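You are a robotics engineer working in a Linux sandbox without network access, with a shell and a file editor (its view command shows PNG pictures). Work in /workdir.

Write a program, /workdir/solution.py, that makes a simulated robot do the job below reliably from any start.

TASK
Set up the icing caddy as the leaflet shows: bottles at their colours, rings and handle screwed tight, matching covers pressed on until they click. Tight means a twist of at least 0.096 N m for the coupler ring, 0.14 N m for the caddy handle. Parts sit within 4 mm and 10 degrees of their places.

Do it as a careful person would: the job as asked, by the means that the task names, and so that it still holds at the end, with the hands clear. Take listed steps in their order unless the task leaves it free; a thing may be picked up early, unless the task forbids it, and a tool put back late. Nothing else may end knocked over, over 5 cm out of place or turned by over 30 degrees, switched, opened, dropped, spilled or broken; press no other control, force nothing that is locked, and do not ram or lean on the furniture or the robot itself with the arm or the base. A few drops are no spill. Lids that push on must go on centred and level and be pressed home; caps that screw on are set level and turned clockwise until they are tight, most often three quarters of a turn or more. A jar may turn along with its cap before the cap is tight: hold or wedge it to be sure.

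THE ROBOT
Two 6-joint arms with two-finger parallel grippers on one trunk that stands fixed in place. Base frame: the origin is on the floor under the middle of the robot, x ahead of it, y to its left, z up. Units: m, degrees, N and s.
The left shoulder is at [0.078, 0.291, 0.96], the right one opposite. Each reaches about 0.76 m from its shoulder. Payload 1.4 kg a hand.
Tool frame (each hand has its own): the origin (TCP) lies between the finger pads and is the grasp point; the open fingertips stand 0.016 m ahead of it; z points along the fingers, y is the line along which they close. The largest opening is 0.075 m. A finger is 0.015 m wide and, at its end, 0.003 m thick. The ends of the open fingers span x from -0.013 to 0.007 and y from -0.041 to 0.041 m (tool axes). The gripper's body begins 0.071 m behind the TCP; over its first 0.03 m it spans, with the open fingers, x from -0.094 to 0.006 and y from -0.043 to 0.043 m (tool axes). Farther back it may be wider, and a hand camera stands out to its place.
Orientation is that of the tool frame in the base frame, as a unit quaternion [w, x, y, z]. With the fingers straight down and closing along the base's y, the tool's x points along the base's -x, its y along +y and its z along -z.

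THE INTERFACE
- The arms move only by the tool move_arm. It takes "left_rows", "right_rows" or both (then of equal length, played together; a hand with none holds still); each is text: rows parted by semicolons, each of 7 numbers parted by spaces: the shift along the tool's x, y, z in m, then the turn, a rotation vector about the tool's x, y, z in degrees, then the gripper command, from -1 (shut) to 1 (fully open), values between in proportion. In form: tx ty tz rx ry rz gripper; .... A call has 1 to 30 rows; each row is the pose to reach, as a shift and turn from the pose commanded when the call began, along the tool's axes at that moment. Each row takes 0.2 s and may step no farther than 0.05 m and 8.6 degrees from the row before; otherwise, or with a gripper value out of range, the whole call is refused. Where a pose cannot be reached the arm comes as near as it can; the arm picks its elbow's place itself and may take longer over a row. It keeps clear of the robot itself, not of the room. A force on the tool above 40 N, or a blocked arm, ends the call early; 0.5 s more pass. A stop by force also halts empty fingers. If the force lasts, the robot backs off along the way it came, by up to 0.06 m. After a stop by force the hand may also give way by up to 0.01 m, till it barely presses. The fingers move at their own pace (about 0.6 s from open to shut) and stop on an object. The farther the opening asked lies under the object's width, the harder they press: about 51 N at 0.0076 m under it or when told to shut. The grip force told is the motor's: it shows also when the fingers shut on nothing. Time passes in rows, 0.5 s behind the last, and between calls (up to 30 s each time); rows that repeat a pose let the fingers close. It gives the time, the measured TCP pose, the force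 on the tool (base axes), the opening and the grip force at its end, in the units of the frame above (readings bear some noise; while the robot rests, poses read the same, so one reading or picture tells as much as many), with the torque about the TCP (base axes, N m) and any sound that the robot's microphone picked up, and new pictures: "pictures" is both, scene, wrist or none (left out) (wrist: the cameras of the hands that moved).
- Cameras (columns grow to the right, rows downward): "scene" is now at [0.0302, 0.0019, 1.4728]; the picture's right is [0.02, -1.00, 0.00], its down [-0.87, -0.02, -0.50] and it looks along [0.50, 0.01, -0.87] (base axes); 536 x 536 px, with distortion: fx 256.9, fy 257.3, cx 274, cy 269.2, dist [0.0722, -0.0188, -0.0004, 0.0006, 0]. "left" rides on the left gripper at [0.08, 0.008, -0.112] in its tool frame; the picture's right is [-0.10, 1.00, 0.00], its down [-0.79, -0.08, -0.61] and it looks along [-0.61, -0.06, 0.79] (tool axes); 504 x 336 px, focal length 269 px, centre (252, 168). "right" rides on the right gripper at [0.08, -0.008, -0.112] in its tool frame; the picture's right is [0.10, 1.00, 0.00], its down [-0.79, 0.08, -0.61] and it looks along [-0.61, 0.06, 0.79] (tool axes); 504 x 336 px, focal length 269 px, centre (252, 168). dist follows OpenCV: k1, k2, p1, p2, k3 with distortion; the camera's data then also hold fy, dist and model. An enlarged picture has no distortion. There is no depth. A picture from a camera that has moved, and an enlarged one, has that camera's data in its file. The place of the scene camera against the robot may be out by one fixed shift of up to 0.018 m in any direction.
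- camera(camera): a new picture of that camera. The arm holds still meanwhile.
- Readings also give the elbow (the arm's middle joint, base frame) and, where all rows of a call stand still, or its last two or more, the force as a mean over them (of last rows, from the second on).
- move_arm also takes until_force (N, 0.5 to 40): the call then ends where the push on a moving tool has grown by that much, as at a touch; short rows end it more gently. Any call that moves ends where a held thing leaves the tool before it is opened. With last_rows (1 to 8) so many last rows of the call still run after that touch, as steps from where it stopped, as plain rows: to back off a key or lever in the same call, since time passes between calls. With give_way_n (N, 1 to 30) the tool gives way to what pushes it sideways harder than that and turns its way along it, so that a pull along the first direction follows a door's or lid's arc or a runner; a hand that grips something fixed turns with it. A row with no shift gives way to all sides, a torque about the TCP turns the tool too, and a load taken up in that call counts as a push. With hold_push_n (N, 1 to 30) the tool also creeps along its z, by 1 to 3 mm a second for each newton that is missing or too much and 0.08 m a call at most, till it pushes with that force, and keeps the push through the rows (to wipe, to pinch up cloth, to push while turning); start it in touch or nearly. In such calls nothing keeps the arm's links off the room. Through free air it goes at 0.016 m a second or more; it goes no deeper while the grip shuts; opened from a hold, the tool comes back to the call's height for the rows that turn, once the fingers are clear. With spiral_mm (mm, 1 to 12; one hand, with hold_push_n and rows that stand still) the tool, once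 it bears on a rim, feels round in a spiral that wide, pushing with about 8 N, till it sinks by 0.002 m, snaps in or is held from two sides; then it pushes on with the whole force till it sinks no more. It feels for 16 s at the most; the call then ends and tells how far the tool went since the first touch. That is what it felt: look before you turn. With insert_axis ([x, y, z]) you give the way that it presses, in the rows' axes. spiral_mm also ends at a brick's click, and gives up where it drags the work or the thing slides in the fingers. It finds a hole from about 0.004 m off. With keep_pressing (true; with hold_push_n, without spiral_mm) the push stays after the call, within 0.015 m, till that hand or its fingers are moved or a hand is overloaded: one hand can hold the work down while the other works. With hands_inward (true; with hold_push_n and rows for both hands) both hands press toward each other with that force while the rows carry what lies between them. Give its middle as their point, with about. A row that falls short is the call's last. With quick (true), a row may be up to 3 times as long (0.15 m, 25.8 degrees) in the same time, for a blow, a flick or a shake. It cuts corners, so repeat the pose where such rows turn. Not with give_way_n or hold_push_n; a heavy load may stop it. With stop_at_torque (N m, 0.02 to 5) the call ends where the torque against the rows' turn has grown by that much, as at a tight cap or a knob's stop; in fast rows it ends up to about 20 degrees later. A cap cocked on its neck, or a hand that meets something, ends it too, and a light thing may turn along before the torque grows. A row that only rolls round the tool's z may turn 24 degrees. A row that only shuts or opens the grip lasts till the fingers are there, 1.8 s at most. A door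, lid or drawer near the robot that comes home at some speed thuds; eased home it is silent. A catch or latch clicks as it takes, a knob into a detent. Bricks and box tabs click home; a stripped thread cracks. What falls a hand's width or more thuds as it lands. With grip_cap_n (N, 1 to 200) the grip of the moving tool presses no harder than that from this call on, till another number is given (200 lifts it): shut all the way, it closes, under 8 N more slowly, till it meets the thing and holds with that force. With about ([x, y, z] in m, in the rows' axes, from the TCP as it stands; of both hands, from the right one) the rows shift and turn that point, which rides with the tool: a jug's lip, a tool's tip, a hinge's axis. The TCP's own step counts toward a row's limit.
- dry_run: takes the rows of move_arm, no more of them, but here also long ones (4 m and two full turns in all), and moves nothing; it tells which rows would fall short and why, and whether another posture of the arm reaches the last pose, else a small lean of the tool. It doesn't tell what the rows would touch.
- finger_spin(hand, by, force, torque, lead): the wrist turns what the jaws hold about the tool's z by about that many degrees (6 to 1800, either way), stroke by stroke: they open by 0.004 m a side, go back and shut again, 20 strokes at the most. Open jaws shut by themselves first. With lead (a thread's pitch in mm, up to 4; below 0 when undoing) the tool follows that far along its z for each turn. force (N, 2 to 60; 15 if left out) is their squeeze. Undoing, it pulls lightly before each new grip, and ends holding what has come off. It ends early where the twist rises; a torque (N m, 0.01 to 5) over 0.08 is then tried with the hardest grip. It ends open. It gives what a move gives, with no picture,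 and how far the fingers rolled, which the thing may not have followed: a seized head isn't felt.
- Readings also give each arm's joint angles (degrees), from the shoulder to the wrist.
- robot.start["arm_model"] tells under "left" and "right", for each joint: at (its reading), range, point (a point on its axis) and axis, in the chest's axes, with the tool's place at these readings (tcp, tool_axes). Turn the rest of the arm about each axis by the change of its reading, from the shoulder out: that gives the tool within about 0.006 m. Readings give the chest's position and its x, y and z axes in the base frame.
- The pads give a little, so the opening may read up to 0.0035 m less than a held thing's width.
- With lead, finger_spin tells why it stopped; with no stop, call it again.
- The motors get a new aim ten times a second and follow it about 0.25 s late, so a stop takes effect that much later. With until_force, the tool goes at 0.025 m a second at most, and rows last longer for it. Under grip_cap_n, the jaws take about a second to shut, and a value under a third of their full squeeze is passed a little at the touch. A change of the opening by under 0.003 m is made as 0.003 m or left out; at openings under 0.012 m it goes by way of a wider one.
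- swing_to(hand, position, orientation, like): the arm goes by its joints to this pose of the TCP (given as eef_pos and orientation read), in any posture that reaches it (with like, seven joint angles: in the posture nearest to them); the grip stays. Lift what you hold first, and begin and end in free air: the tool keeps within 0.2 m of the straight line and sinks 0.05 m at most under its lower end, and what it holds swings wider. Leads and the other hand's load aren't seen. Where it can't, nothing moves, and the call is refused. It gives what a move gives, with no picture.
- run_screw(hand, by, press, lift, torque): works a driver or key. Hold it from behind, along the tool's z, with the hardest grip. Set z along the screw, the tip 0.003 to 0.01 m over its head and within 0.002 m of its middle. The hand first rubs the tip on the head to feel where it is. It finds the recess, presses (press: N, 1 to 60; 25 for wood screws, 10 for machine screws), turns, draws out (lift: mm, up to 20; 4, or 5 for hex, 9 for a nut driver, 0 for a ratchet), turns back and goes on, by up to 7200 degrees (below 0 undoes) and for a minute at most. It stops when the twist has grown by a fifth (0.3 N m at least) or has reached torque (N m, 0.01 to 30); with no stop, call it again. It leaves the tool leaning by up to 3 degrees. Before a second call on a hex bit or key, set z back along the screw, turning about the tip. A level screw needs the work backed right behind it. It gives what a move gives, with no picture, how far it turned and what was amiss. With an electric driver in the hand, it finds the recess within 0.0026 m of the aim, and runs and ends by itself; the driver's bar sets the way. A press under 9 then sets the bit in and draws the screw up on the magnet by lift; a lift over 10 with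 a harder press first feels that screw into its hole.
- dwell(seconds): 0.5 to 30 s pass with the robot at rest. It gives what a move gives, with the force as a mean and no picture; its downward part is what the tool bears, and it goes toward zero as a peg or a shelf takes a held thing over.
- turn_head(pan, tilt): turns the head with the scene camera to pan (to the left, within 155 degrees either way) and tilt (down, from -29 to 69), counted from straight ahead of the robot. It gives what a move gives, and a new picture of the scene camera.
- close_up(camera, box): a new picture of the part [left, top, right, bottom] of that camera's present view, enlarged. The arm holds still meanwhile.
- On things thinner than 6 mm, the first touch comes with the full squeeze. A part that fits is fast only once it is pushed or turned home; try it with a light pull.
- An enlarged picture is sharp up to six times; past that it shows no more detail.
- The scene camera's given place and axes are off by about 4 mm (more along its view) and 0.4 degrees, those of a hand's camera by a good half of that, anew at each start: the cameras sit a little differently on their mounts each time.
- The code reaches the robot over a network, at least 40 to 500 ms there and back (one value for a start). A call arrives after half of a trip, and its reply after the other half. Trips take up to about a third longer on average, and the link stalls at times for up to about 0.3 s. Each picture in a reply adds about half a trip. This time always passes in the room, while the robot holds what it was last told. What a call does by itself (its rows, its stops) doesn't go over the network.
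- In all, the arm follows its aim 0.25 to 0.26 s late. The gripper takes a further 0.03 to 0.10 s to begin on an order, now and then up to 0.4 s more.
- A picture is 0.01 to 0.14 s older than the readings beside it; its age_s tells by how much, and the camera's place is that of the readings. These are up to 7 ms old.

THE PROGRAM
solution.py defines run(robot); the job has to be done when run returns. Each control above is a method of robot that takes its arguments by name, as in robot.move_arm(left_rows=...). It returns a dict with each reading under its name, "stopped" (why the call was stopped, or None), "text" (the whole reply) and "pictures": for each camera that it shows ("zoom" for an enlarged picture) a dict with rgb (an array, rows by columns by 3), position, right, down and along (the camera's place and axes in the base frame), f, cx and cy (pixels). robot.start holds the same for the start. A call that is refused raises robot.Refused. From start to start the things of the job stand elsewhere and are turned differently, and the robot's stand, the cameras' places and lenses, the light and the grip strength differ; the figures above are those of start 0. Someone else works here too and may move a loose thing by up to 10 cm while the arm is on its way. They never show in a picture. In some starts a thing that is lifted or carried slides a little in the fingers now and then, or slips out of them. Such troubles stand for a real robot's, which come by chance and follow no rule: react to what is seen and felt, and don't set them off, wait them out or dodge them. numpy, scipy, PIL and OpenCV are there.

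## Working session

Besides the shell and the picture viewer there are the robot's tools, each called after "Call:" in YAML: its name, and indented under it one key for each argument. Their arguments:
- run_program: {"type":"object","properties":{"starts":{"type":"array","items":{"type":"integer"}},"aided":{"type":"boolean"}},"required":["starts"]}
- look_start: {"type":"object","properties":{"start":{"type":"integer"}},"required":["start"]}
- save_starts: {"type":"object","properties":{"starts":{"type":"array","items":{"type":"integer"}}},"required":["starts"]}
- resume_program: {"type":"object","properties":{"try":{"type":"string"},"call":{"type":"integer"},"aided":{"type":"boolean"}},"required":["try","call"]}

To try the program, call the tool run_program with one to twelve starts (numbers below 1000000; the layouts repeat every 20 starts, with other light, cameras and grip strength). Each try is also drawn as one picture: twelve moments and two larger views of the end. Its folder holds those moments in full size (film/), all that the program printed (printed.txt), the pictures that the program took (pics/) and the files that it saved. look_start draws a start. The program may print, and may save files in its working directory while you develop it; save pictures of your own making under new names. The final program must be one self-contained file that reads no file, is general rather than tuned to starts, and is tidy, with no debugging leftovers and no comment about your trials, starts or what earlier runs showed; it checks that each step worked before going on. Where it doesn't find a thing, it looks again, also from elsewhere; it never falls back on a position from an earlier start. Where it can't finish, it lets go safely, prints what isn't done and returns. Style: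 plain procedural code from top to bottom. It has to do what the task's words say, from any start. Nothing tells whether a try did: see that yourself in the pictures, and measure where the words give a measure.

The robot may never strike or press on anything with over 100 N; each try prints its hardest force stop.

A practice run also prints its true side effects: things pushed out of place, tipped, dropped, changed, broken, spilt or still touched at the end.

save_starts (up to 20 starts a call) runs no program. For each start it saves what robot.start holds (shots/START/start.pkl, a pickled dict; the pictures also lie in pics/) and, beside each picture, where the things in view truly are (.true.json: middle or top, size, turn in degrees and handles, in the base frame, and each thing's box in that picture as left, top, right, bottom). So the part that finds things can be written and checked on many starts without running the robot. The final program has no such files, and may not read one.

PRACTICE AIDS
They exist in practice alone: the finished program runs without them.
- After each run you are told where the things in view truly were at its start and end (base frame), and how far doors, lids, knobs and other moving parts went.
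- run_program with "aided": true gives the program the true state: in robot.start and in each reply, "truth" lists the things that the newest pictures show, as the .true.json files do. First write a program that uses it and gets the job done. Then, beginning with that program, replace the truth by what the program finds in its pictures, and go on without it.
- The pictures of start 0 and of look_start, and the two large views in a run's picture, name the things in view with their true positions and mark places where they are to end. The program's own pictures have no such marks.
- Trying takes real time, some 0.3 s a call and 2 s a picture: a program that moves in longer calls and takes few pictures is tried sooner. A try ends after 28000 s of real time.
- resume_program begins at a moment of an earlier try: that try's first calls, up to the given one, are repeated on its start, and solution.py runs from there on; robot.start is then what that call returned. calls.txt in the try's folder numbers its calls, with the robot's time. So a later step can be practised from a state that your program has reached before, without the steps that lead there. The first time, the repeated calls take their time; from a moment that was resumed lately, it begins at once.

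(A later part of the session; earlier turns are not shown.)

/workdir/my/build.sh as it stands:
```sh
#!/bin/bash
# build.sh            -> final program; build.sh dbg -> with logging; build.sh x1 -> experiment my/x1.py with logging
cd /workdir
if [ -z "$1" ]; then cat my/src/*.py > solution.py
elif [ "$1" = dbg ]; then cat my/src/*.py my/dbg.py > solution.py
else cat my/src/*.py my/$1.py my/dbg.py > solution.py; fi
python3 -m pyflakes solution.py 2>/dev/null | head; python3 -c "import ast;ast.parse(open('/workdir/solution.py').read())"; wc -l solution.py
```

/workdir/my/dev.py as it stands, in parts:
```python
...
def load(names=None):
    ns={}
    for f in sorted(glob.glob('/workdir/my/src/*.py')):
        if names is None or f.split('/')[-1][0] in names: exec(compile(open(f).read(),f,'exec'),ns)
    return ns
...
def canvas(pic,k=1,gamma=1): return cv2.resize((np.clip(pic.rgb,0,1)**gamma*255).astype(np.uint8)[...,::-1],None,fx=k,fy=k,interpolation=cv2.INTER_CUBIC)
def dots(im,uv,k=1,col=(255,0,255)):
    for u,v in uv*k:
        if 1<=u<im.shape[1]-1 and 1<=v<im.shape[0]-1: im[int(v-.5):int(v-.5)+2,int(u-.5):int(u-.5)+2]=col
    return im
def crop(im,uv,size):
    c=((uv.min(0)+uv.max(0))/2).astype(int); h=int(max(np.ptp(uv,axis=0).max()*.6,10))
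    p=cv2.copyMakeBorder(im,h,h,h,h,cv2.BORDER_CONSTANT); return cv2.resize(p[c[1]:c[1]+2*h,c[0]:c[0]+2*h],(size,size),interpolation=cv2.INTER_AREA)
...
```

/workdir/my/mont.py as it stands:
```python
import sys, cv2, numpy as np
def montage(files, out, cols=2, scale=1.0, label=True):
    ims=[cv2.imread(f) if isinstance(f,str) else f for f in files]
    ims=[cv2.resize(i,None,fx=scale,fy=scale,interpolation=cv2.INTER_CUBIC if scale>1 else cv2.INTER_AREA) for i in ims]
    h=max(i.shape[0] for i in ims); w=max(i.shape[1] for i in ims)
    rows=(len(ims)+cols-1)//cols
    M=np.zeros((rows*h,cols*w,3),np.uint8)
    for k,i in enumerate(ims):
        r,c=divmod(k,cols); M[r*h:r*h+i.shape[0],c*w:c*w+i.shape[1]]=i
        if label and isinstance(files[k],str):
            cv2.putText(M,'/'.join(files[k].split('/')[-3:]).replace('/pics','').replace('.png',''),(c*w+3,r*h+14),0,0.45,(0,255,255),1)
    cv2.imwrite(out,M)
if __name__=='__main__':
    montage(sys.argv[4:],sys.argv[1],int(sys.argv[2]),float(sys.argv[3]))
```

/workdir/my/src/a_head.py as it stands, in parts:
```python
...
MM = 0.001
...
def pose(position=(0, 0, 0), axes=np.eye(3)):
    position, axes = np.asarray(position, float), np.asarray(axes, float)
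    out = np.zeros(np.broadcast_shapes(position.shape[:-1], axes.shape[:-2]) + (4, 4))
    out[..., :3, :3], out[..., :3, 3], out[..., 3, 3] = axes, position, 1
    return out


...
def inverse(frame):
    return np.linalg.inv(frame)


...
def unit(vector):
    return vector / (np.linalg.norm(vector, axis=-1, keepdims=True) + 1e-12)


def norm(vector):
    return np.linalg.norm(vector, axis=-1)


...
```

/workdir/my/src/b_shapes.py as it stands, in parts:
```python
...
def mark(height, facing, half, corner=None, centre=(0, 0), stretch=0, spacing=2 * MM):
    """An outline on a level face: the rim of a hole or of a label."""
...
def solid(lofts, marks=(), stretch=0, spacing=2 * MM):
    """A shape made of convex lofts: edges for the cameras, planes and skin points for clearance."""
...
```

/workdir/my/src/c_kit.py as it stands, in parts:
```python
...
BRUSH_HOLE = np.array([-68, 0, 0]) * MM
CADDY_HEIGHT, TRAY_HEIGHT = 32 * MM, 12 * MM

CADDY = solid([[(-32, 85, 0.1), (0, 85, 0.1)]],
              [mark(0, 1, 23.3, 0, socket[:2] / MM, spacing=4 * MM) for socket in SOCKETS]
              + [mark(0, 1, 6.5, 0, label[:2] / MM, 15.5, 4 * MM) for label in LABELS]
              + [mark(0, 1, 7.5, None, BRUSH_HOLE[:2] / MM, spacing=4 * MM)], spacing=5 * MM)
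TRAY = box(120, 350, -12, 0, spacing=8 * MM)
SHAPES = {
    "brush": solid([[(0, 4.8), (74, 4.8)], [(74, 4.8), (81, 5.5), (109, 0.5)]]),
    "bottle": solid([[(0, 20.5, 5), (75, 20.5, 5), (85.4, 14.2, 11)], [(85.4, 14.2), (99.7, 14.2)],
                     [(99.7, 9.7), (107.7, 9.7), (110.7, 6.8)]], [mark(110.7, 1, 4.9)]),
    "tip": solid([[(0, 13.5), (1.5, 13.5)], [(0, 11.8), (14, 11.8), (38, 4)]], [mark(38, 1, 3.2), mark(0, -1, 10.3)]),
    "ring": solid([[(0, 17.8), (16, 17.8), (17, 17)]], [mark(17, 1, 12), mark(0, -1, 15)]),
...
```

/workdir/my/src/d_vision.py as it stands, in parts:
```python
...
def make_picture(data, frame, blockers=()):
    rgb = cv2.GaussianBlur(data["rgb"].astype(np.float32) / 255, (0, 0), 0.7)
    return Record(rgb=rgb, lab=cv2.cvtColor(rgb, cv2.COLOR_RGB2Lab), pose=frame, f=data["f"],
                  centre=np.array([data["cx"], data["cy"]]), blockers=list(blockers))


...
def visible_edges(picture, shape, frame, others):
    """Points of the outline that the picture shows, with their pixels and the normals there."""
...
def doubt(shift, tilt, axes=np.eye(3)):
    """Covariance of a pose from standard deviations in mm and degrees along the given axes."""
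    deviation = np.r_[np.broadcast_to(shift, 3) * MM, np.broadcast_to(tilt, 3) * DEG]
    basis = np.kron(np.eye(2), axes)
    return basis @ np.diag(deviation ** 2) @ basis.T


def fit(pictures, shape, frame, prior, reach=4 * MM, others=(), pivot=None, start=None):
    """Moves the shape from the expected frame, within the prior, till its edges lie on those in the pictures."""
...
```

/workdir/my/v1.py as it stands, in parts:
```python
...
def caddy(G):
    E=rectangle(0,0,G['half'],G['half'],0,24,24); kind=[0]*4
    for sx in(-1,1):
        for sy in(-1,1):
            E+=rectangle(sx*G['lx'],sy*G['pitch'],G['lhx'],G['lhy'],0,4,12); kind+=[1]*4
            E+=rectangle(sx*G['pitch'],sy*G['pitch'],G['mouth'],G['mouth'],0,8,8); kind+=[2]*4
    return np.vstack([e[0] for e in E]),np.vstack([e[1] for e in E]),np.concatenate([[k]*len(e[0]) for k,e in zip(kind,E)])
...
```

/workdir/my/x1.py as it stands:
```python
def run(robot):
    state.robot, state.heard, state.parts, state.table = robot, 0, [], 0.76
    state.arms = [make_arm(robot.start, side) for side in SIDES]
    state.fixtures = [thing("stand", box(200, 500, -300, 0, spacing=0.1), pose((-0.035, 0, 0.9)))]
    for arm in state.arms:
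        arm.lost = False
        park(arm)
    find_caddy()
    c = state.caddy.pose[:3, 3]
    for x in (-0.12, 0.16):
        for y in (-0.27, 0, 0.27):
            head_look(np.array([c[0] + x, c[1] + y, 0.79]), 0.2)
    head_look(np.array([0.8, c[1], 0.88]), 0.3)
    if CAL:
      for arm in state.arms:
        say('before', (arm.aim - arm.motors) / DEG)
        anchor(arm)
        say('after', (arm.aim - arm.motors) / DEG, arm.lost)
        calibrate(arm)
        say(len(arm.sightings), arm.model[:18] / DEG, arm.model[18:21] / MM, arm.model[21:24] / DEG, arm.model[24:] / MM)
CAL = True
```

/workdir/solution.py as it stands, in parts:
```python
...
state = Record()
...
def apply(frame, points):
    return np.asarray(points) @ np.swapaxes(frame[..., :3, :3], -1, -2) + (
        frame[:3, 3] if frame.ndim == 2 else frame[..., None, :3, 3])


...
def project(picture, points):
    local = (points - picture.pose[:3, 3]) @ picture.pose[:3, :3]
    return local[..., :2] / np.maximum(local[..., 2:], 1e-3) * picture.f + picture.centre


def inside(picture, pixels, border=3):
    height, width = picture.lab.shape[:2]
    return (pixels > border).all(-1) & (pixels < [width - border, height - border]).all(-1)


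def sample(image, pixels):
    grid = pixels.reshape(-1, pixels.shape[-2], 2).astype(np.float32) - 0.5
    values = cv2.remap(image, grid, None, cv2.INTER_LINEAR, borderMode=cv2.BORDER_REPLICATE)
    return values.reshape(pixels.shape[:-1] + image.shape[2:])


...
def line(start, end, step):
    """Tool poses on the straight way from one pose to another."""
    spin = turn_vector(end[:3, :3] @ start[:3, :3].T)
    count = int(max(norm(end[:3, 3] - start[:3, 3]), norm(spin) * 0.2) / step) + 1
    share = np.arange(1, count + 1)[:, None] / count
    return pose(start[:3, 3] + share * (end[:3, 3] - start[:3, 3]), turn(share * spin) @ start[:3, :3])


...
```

```bash
cd /workdir
cat >> my/dev.py <<'EOF'
def getlog(run):
    L=pickle.load(open(f'/workdir/runs/{run}/log.pkl','rb'))
    for n,k,r in L:
        for v in r.get('pictures',{}).values(): v['rgb']=cv2.imdecode(v['rgb'],1)
    return L
class Replay:
    class Refused(Exception): pass
    def __init__(s,L): s.L=L; s.start=L[0][2]; s.log=[L[0]]; s.last=s.start; s.waited=0; s.truth=None
    def __getattr__(s,name):
        def call(**k):
            i=len(s.log)
            if i>=len(s.L): raise SystemExit('log ends')
            if s.L[i][0]!=name: raise SystemExit(f'call {i}: log has {s.L[i][0]}, program asks {name}')
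            s.log.append(s.L[i]); r=s.L[i][2]
            if 'refused' in r: raise s.Refused(r['refused'])
            if 't' in r: s.last=r
            if r.get('truth') is not None: s.truth=r['truth']
            return r
        return call
RUNS=['011_start18']+[f'012_start{s}' for s in (0,1,2,3,6,8,10,11,12,14,15,16)]
def truths(L):
    seen={}
    for n,k,r in L:
        for t in r.get('truth') or []: seen[(t['name'],tuple(t['centre']))]=t
    return list(seen.values())
def setup(ns,run):
    """state as after find_caddy, plus the survey pictures"""
    L=getlog(run); st=ns['state']; st.__dict__.clear()
    st.arms=[]; st.parts=[]; st.fixtures=[]; st.heard=0
    i=[n for n,k,r in L].index('turn_head'); st.robot=Replay([L[0]]+L[i:]); ns['find_caddy']()
    pics=[ns['make_picture'](r['pictures']['zoom'],st.head_error@ns['camera_pose'](r['pictures']['zoom'])) for n,k,r in L[i+1:i+10]]
    return L,pics
EOF
cat > my/t.py <<'EOF'
from dev import *
ns=load('abcdefg'); globals().update(ns)
ims=[]
for run in RUNS:
    L,pics=setup(ns,run); C=state.caddy.pose
    if run==RUNS[0]: print({t['name'] for t in truths(L)})
    print(run,C[:3,3],[ (t['name'][-6:],t['centre'],t['size']) for t in truths(L) if 'handle' in t['name'] or 'base' in t['name'] or 'caddy' in t['name']])
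    if len(ims)<4:
        # top view at table level
        xs,ys=np.arange(.50,-.32,-.001),np.arange(.45,-.45,-.001); P=apply(C,np.stack([*np.meshgrid(xs,ys,indexing='ij'),np.full((len(xs),len(ys)),-.044)],-1).reshape(-1,3)).reshape(len(xs),len(ys),3)
        out=np.zeros(P.shape,np.float32)
        for p in [pics[8]]+pics[2:8]:
            uv=project(p,P); m=inside(p,uv); out[m]=sample(p.rgb,uv)[m]
        im=(out**.7*255).astype(np.uint8)[...,::-1].copy()
        for k in range(0,820,50): cv2.line(im,(0,k),(12,k),(0,0,255),1); cv2.putText(im,str(500-k),(14,k+4),0,.35,(0,255,255),1)
        for k in range(0,900,50): cv2.line(im,(k,810),(k,820),(0,0,255),1); cv2.putText(im,str(450-k),(k-10,805),0,.35,(0,255,255),1)
        ims.append(im)
montage(ims,'my/a.png',2,0.9)
EOF
python3 my/t.py
```

```text
{'red tip cover', 'tip brush', 'red icing bottle', 'green icing bottle', 'icing tip', 'coupler ring', 'yellow tip cover', 'blue icing bottle', 'green tip cover', 'yellow icing bottle'}
011_start18 [ 0.4819 -0.1131  0.8094] []
012_start0 [ 0.4752 -0.0283  0.797 ] []
012_start1 [0.4715 0.0182 0.8035] []
012_start2 [0.4711 0.0797 0.7968] []
012_start3 [ 0.4744 -0.0115  0.8014] []
012_start6 [ 0.4606 -0.0717  0.8072] []
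012_start8 [ 0.4773 -0.0196  0.8013] []
012_start10 [ 0.4716 -0.0328  0.8045] []
012_start11 [ 0.4736 -0.0741  0.8001] []
012_start12 [ 0.4846 -0.0158  0.7994] []
012_start14 [ 0.4655 -0.0631  0.809 ] []
012_start15 [ 0.4836 -0.0216  0.8016] []
012_start16 [ 0.4749 -0.0302  0.8131] []
```

View /workdir/my/a.png

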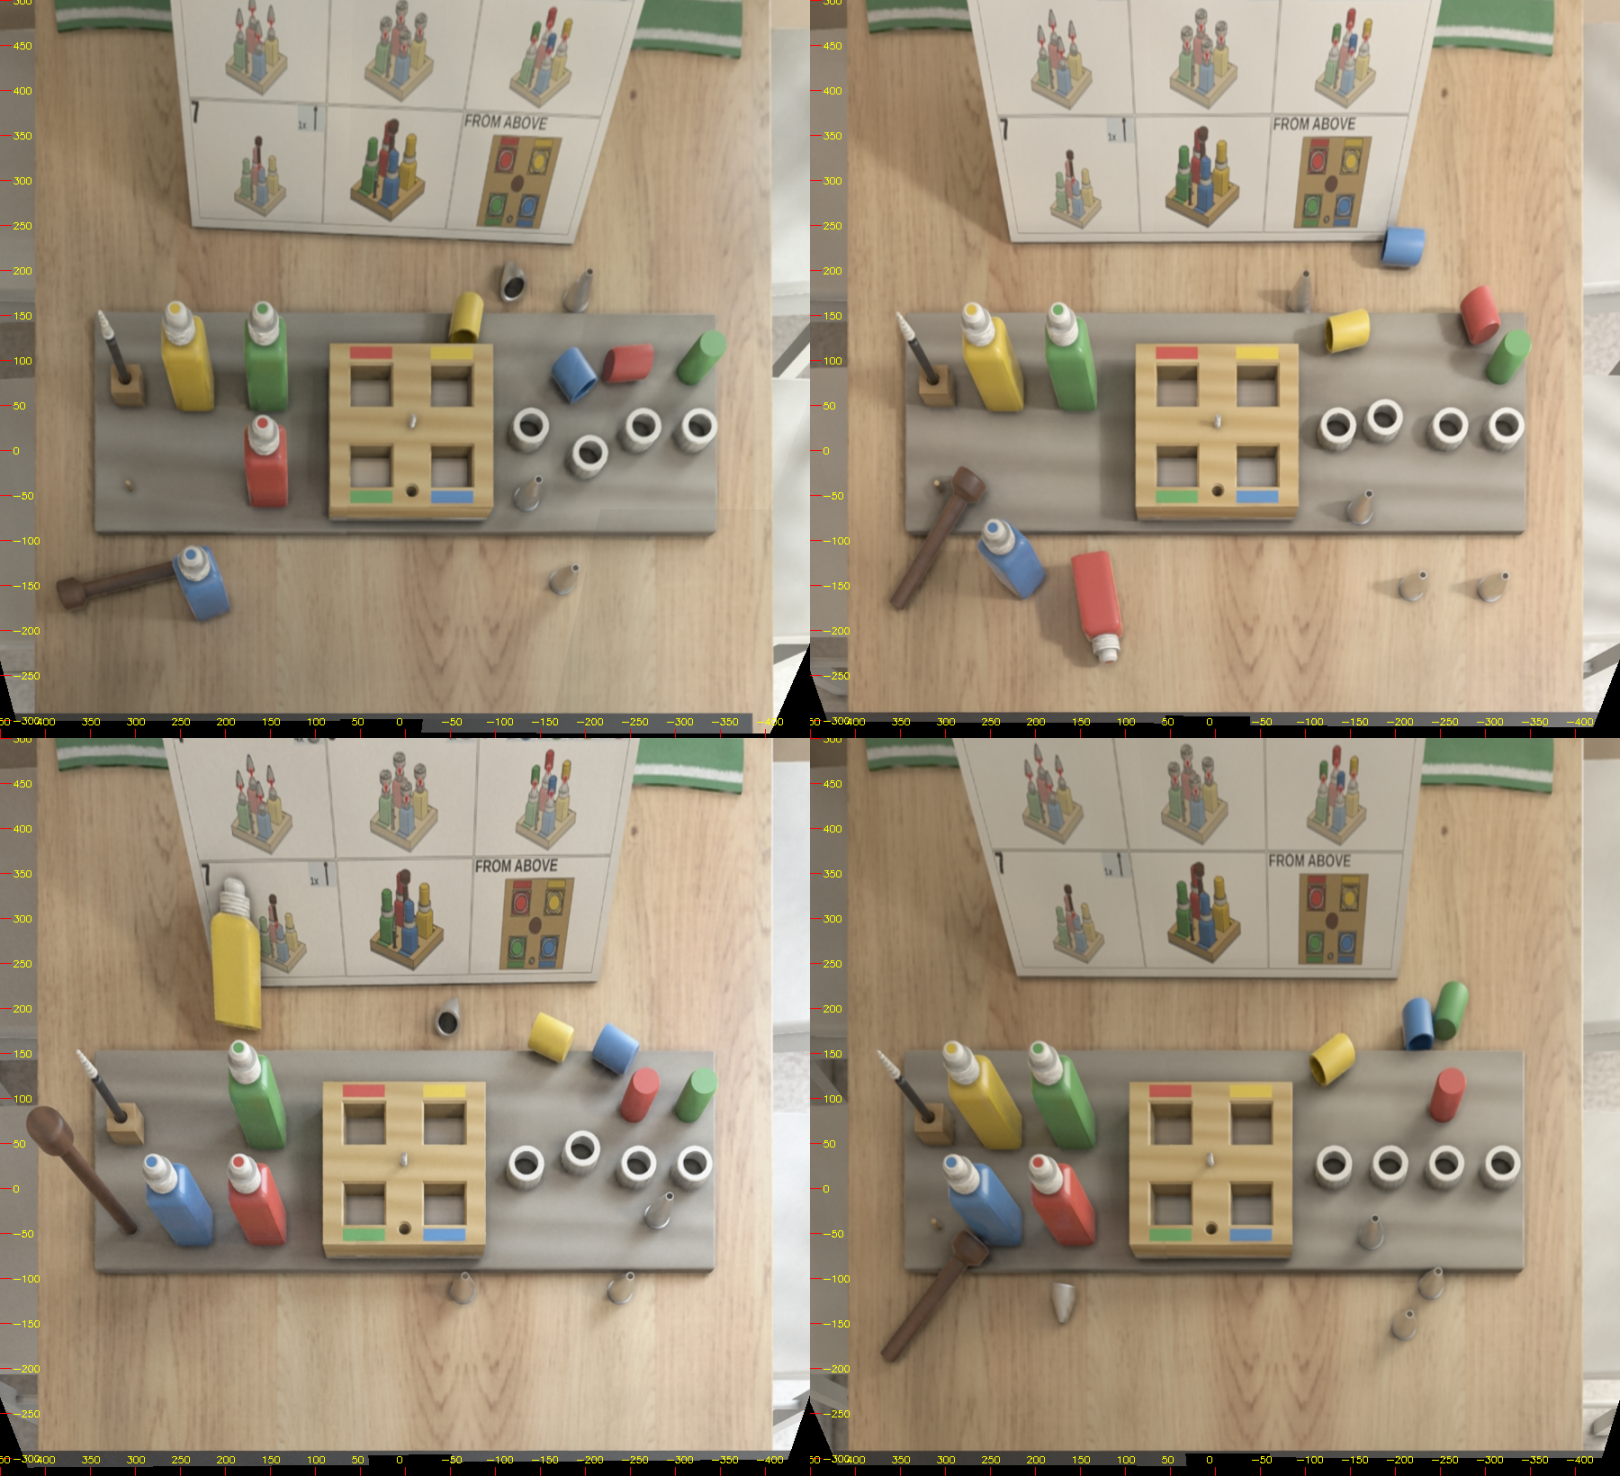

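```bash
cd /workdir && cat > my/t.py <<'EOF'
from dev import *
ns=load('abcdefg'); globals().update(ns)
exec(open('my/x1.py').read(),ns); ns['say']=lambda *a:None
import os
old=ns['hand_look']
out={}
for run in RUNS:
    L=getlog(run); state.__dict__.clear(); P=[]
    def spy(arm,*a):
        p=old(arm,*a); P.append((arm.side,len(arm.sightings),p)); return p
    ns['hand_look']=spy
    ns['run'](Replay(L))
    V=[]
    for arm in state.arms:
        for k,s in enumerate(arm.sightings):
            p=[p for sd,n,p in P if sd==arm.side and n==k][-1]
            V.append(dict(side=arm.side,motors=s[0],play=s[1],seen=s[2],pose=p.pose,f=p.f,centre=p.centre,blockers=p.blockers,rgb=[r['pictures']['zoom']['rgb'] for n,kk,r in L if n=='close_up' and abs(r['pictures']['zoom']['cx']-p.centre[0])+abs(r['pictures']['zoom']['cy']-p.centre[1])+abs(r['pictures']['zoom']['f']-p.f)<1e-6][0],mount=arm.mount))
    out[run]=dict(views=V,caddy=state.caddy.pose,models=[a.model for a in state.arms],truth=truths(L))
pickle.dump(out,open('my/views.pkl','wb'))
EOF
time python3 my/t.py; cat > my/t.py <<'EOF'
from dev import *
ns=load('abcdefg'); globals().update(ns)
D=pickle.load(open('my/views.pkl','rb'))
ims=[]
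for run,k in((RUNS[4],3),(RUNS[4],13),(RUNS[2],15),(RUNS[6],18)):
    v=D[run]['views'][k]; p=make_picture(dict(rgb=v['rgb'],f=v['f'],cx=v['centre'][0],cy=v['centre'][1]),v['pose'],v['blockers'])
    l,px,n=visible_edges(p,CADDY,v['seen'],[]); ims.append(crop(dots(canvas(p,3,.8),px,3),px*3,750))
montage(ims,'my/a.png',2,1)
EOF
python3 my/t.py
```

```text
real	3m14.621s
user	3m14.135s
sys	0m1.471s
```

View /workdir/my/a.png

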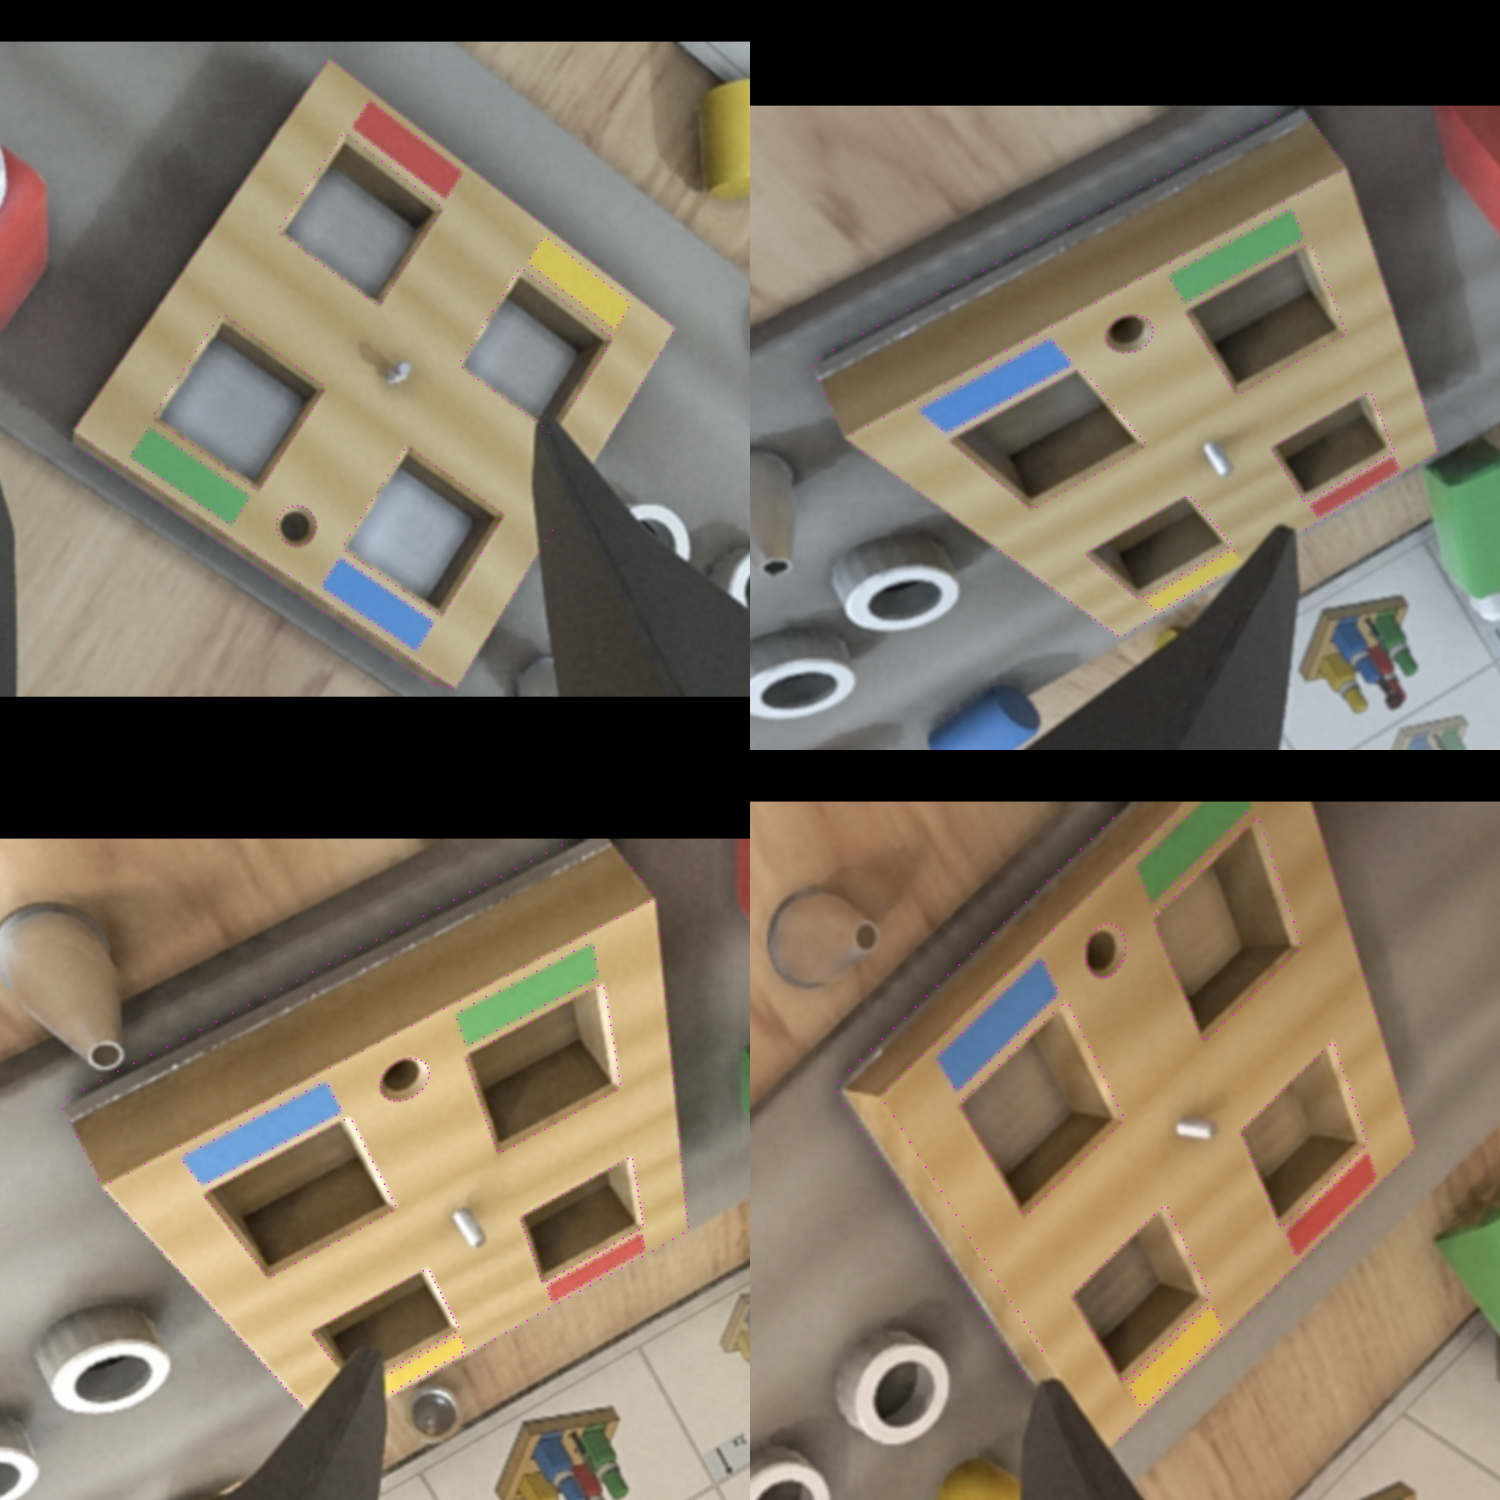

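```bash
cd /workdir && cat > my/t.py <<'EOF'
from dev import *
ns=load('abcdefg'); globals().update(ns)
D=pickle.load(open('my/views.pkl','rb'))
V=[v for run in RUNS for v in D[run]['views']][::2]
P=[make_picture(dict(rgb=v['rgb'],f=v['f'],cx=v['centre'][0],cy=v['centre'][1]),v['pose'],v['blockers']) for v in V]
F=[v['seen'] for v in V]
def seg(a,b,n=10):
    a,b=np.array(a,float),np.array(b,float); k=np.linspace(.15,.85,n)[:,None]; return np.c_[a+(b-a)*k,np.tile(unit(b-a),(n,1))]
def circ(c,r,z,n=24):
    a=np.arange(n)*2*np.pi/n; return np.c_[c[0]+r*np.cos(a),c[1]+r*np.sin(a),0*a+z,-np.sin(a),np.cos(a),0*a]
S=[(1,1),(1,-1),(-1,1),(-1,-1)]
G={
'half x':(85,lambda v:[seg((s*v,-85,0),(s*v,85,0)) for s in(1,-1)]),
'half y':(85,lambda v:[seg((-85,s*v,0),(85,s*v,0)) for s in(1,-1)]),
'bottom':(-27,lambda v:[seg((-85,-85,v),(-85,85,v))]),
'lab out':(81.5,lambda v:[seg((a*v,b*20,0),(a*v,b*64,0)) for a,b in S]),
'lab in':(68.5,lambda v:[seg((a*v,b*20,0),(a*v,b*64,0)) for a,b in S]),
'lab y out':(64,lambda v:[seg((a*69,b*v,0),(a*81,b*v,0),3) for a,b in S]),
'lab y in':(20,lambda v:[seg((a*69,b*v,0),(a*81,b*v,0),3) for a,b in S]),
'sock x out':(65.3,lambda v:[seg((a*v,b*20,0),(a*v,b*64,0)) for a,b in S]),
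'sock x in':(18.7,lambda v:[seg((a*v,b*20,0),(a*v,b*64,0)) for a,b in S]),
'sock y out':(65.3,lambda v:[seg((a*20,b*v,0),(a*64,b*v,0)) for a,b in S]),
'sock y in':(18.7,lambda v:[seg((a*20,b*v,0),(a*64,b*v,0)) for a,b in S]),
'hole r':(6.5,lambda v:[circ((-68,0),v,0)]),
'hole x':(-68,lambda v:[circ((v,0),7.2,0)]),
'stud top':(14,lambda v:[circ((0,0),3,v)]),
'floor':(-24,lambda v:[seg((a*42+21.3,b*20,v),(a*42+21.3,b*64,v)) for a,b in S]),
}
for name,(v0,f) in G.items():
    w=7 if name in('bottom','floor') else 3
    vs=v0+np.linspace(-w,w,41); prof=[]
    for v in vs:
        E=np.vstack(f(v)); tot=[]
        for p,M in zip(P,F):
            pts=apply(M,E[:,:3]*MM); px=project(p,pts); t=unit(project(p,pts+E[:,3:]@M[:3,:3].T*MM)-px); n=t[:,::-1]*[1,-1]
            g=norm(sample(p.lab,px+.5*n)[None][0]-sample(p.lab,px-.5*n)) if False else norm(sample(p.lab,(px+.5*n)[None])[0]-sample(p.lab,(px-.5*n)[None])[0])
            tot.append(g[inside(p,px)])
        prof.append(np.concatenate(tot).mean())
    prof=np.array(prof); pk=[i for i in range(1,40) if prof[i]>prof[i-1] and prof[i]>=prof[i+1]]
    print(name,[(round(float(vs[i]+(vs[1]-vs[0])*.5*(prof[i-1]-prof[i+1])/(prof[i-1]-2*prof[i]+prof[i+1])),2),round(float(prof[i]),1)) for i in pk])
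EOF
python3 my/t.py
```

```text
half x [(85.05, 9.7)]
half y [(85.05, 12.4)]
bottom [(-29.63, 5.6), (-25.17, 5.0), (-23.51, 5.2)]
lab out [(81.54, 12.3)]
lab in [(68.59, 12.5)]
lab y out [(64.07, 11.7)]
lab y in [(20.06, 12.1)]
sock x out [(65.01, 7.1)]
sock x in [(19.01, 8.9)]
sock y out [(62.95, 6.5), (65.25, 8.8)]
sock y in [(18.88, 9.6)]
hole r [(7.26, 9.9)]
hole x [(-67.76, 10.0)]
stud top []
floor [(-29.99, 2.4), (-23.7, 4.3)]
```

```bash
cd /workdir && python3 - <<'EOF'
p='my/src/c_kit.py'; s=open(p).read()
s=s.replace("CADDY_HEIGHT, TRAY_HEIGHT = 32 * MM","CADDY_HEIGHT, TRAY_HEIGHT = 30 * MM")
s=s.replace("solid([[(-32, 85, 0.1), (0, 85, 0.1)]],","solid([[(-30, 85, 0.1), (-24, 85, 0.1)], [(-24, 85, 0.1), (0, 85, 0.1)]],")
s=s.replace("mark(0, 1, 23.3, 0,","mark(0, 1, 23.15, 0,").replace("mark(0, 1, 7.5, None","mark(0, 1, 7.25, None")
open(p,'w').write(s)
EOF
cat > my/t.py <<'EOF'
from dev import *
ns=load('abcdefg'); globals().update(ns)
def seg(a,b,n=30):
    a,b=np.array(a,float),np.array(b,float); k=np.linspace(.1,.9,n)[:,None]; return np.c_[a+(b-a)*k,np.tile(unit(b-a),(n,1))]
def peak(pics,M,f,v0,w):
    vs=v0+np.linspace(-w,w,61); prof=[]
    for v in vs:
        E=np.vstack(f(v)); tot=[]
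        for p in pics:
            pts=apply(M,E[:,:3]*MM); px=project(p,pts); t=unit(project(p,pts+E[:,3:]@M[:3,:3].T*MM)-px); n=t[:,::-1]*[1,-1]
            tot.append(norm(sample(p.lab,(px+.5*n)[None])[0]-sample(p.lab,(px-.5*n)[None])[0])[inside(p,px)])
        prof.append(np.median(np.concatenate(tot)))
    return round(float(vs[np.argmax(prof)]),1)
Z=[]
for run in RUNS:
    L,pics=setup(ns,run); C=state.caddy.pose; T=truths(L); cy=min(t['centre'][1] for t in T if t['name']=='coupler ring')+.31
    Z.append(C[:3,3]-[0,cy,0]); E=[]
    for t in T:
        if t['tilt']==0 and t['yaw']==-90 and ('bottle' in t['name'] or 'cover' in t['name']):
            sh=SHAPES[t['name'].split()[-1]]; M=pose(np.array(t['centre'])-[.475,cy,0]); M[2,3]=-.030
            M=C@M; f=fit(pics[2:8],sh,M,doubt([5,5,.01],.01),4*MM); E.append(np.r_[apply(inverse(C),M[:3,3])[:2],(f.pose-M)[:2,3]]*1000)
    print(run,Z[-1],'tray',[peak(pics[2:8],C,f,v,8) for f,v in((lambda v:[seg((v,-340,-30),(v,340,-30))],135),(lambda v:[seg((v,-340,-30),(v,340,-30))],-105),(lambda v:[seg((-100,v,-30),(130,v,-30))],340),(lambda v:[seg((-100,v,-30),(130,v,-30))],-340))],
      'table',[peak(pics[2:8],C,f,v,12) for f,v in((lambda v:[seg((-250,v,-42),(300,v,-42))],410),(lambda v:[seg((-250,v,-42),(300,v,-42))],-410))], np.array(E)[[0,-1]].round(1).tolist())
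print(np.mean(Z,0))
EOF
python3 my/t.py
```

```text
011_start18 [0.4827 0.0064 0.8081] tray [141.4, -97.0, 341.1, -338.4] table [411.2, -407.6] [[-50.0, 150.0, -0.2, 1.2], [80.0, -310.0, -2.2, 0.9]]
012_start0 [ 0.4755 -0.0083  0.7967] tray [141.9, -97.0, 338.4, -337.9] table [407.6, -407.2] [[55.0, 230.0, -1.1, 0.1], [80.0, -310.0, -1.9, 1.0]]
012_start1 [ 0.4716 -0.0118  0.8035] tray [141.7, -97.0, 337.6, -336.0] table [407.6, -405.6] [[-50.0, 150.0, -1.1, -0.2], [80.0, -310.0, -2.0, 1.1]]
012_start2 [ 0.4685 -0.0004  0.7975] tray [138.7, -101.8, 337.3, -336.0] table [406.0, -405.2] [[-50.0, 150.0, 3.0, 0.2], [80.0, -250.0, -1.7, 2.0]]
012_start3 [0.475  0.0084 0.8006] tray [141.7, -97.0, 338.4, -337.9] table [408.0, -406.4] [[-50.0, 150.0, -1.2, -0.2], [80.0, -310.0, -1.9, 0.9]]
012_start6 [ 0.4575 -0.0016  0.8088] tray [138.7, -97.8, 335.7, -337.9] table [403.6, -408.0] [[-50.0, 150.0, 1.4, -0.2], [55.0, 150.0, 0.8, -0.6]]
012_start8 [0.4748 0.0004 0.8019] tray [138.7, -98.1, 336.0, -337.1] table [404.8, -406.8] [[-50.0, 150.0, 2.1, -0.4], [80.0, -130.0, -1.7, 0.7]]
012_start10 [ 0.4716 -0.0128  0.8045] tray [141.7, -100.7, 338.1, -337.9] table [407.2, -407.6] [[55.0, 230.0, -1.1, -0.0], [80.0, -310.0, -1.6, 1.0]]
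012_start11 [ 0.4738 -0.0041  0.8   ] tray [141.9, -100.7, 338.1, -337.6] table [406.8, -406.0] [[55.0, 230.0, -1.2, -0.3], [80.0, -310.0, -1.9, 1.1]]
012_start12 [0.4848 0.0041 0.7992] tray [141.4, -97.0, 338.4, -337.6] table [407.6, -407.2] [[-50.0, 150.0, -1.3, -0.3], [80.0, -190.0, -1.8, 0.6]]
012_start14 [0.465  0.0071 0.8076] tray [136.9, -97.5, 346.9, -333.6] table [419.6, -406.8] [[55.0, 230.0, 2.8, 0.5], [80.0, -310.0, -1.0, 1.2]]
012_start15 [ 0.4839 -0.0016  0.8013] tray [141.4, -101.0, 338.1, -338.1] table [407.2, -406.4] [[-50.0, 150.0, -1.3, -0.1], [80.0, -130.0, -1.7, 0.4]]
012_start16 [ 0.475  -0.0102  0.8129] tray [141.1, -97.0, 338.7, -337.3] table [408.4, -406.0] [[55.0, 230.0, -0.5, -0.0], [80.0, -190.0, -2.1, 0.6]]
[ 0.4738 -0.0019  0.8033]
```

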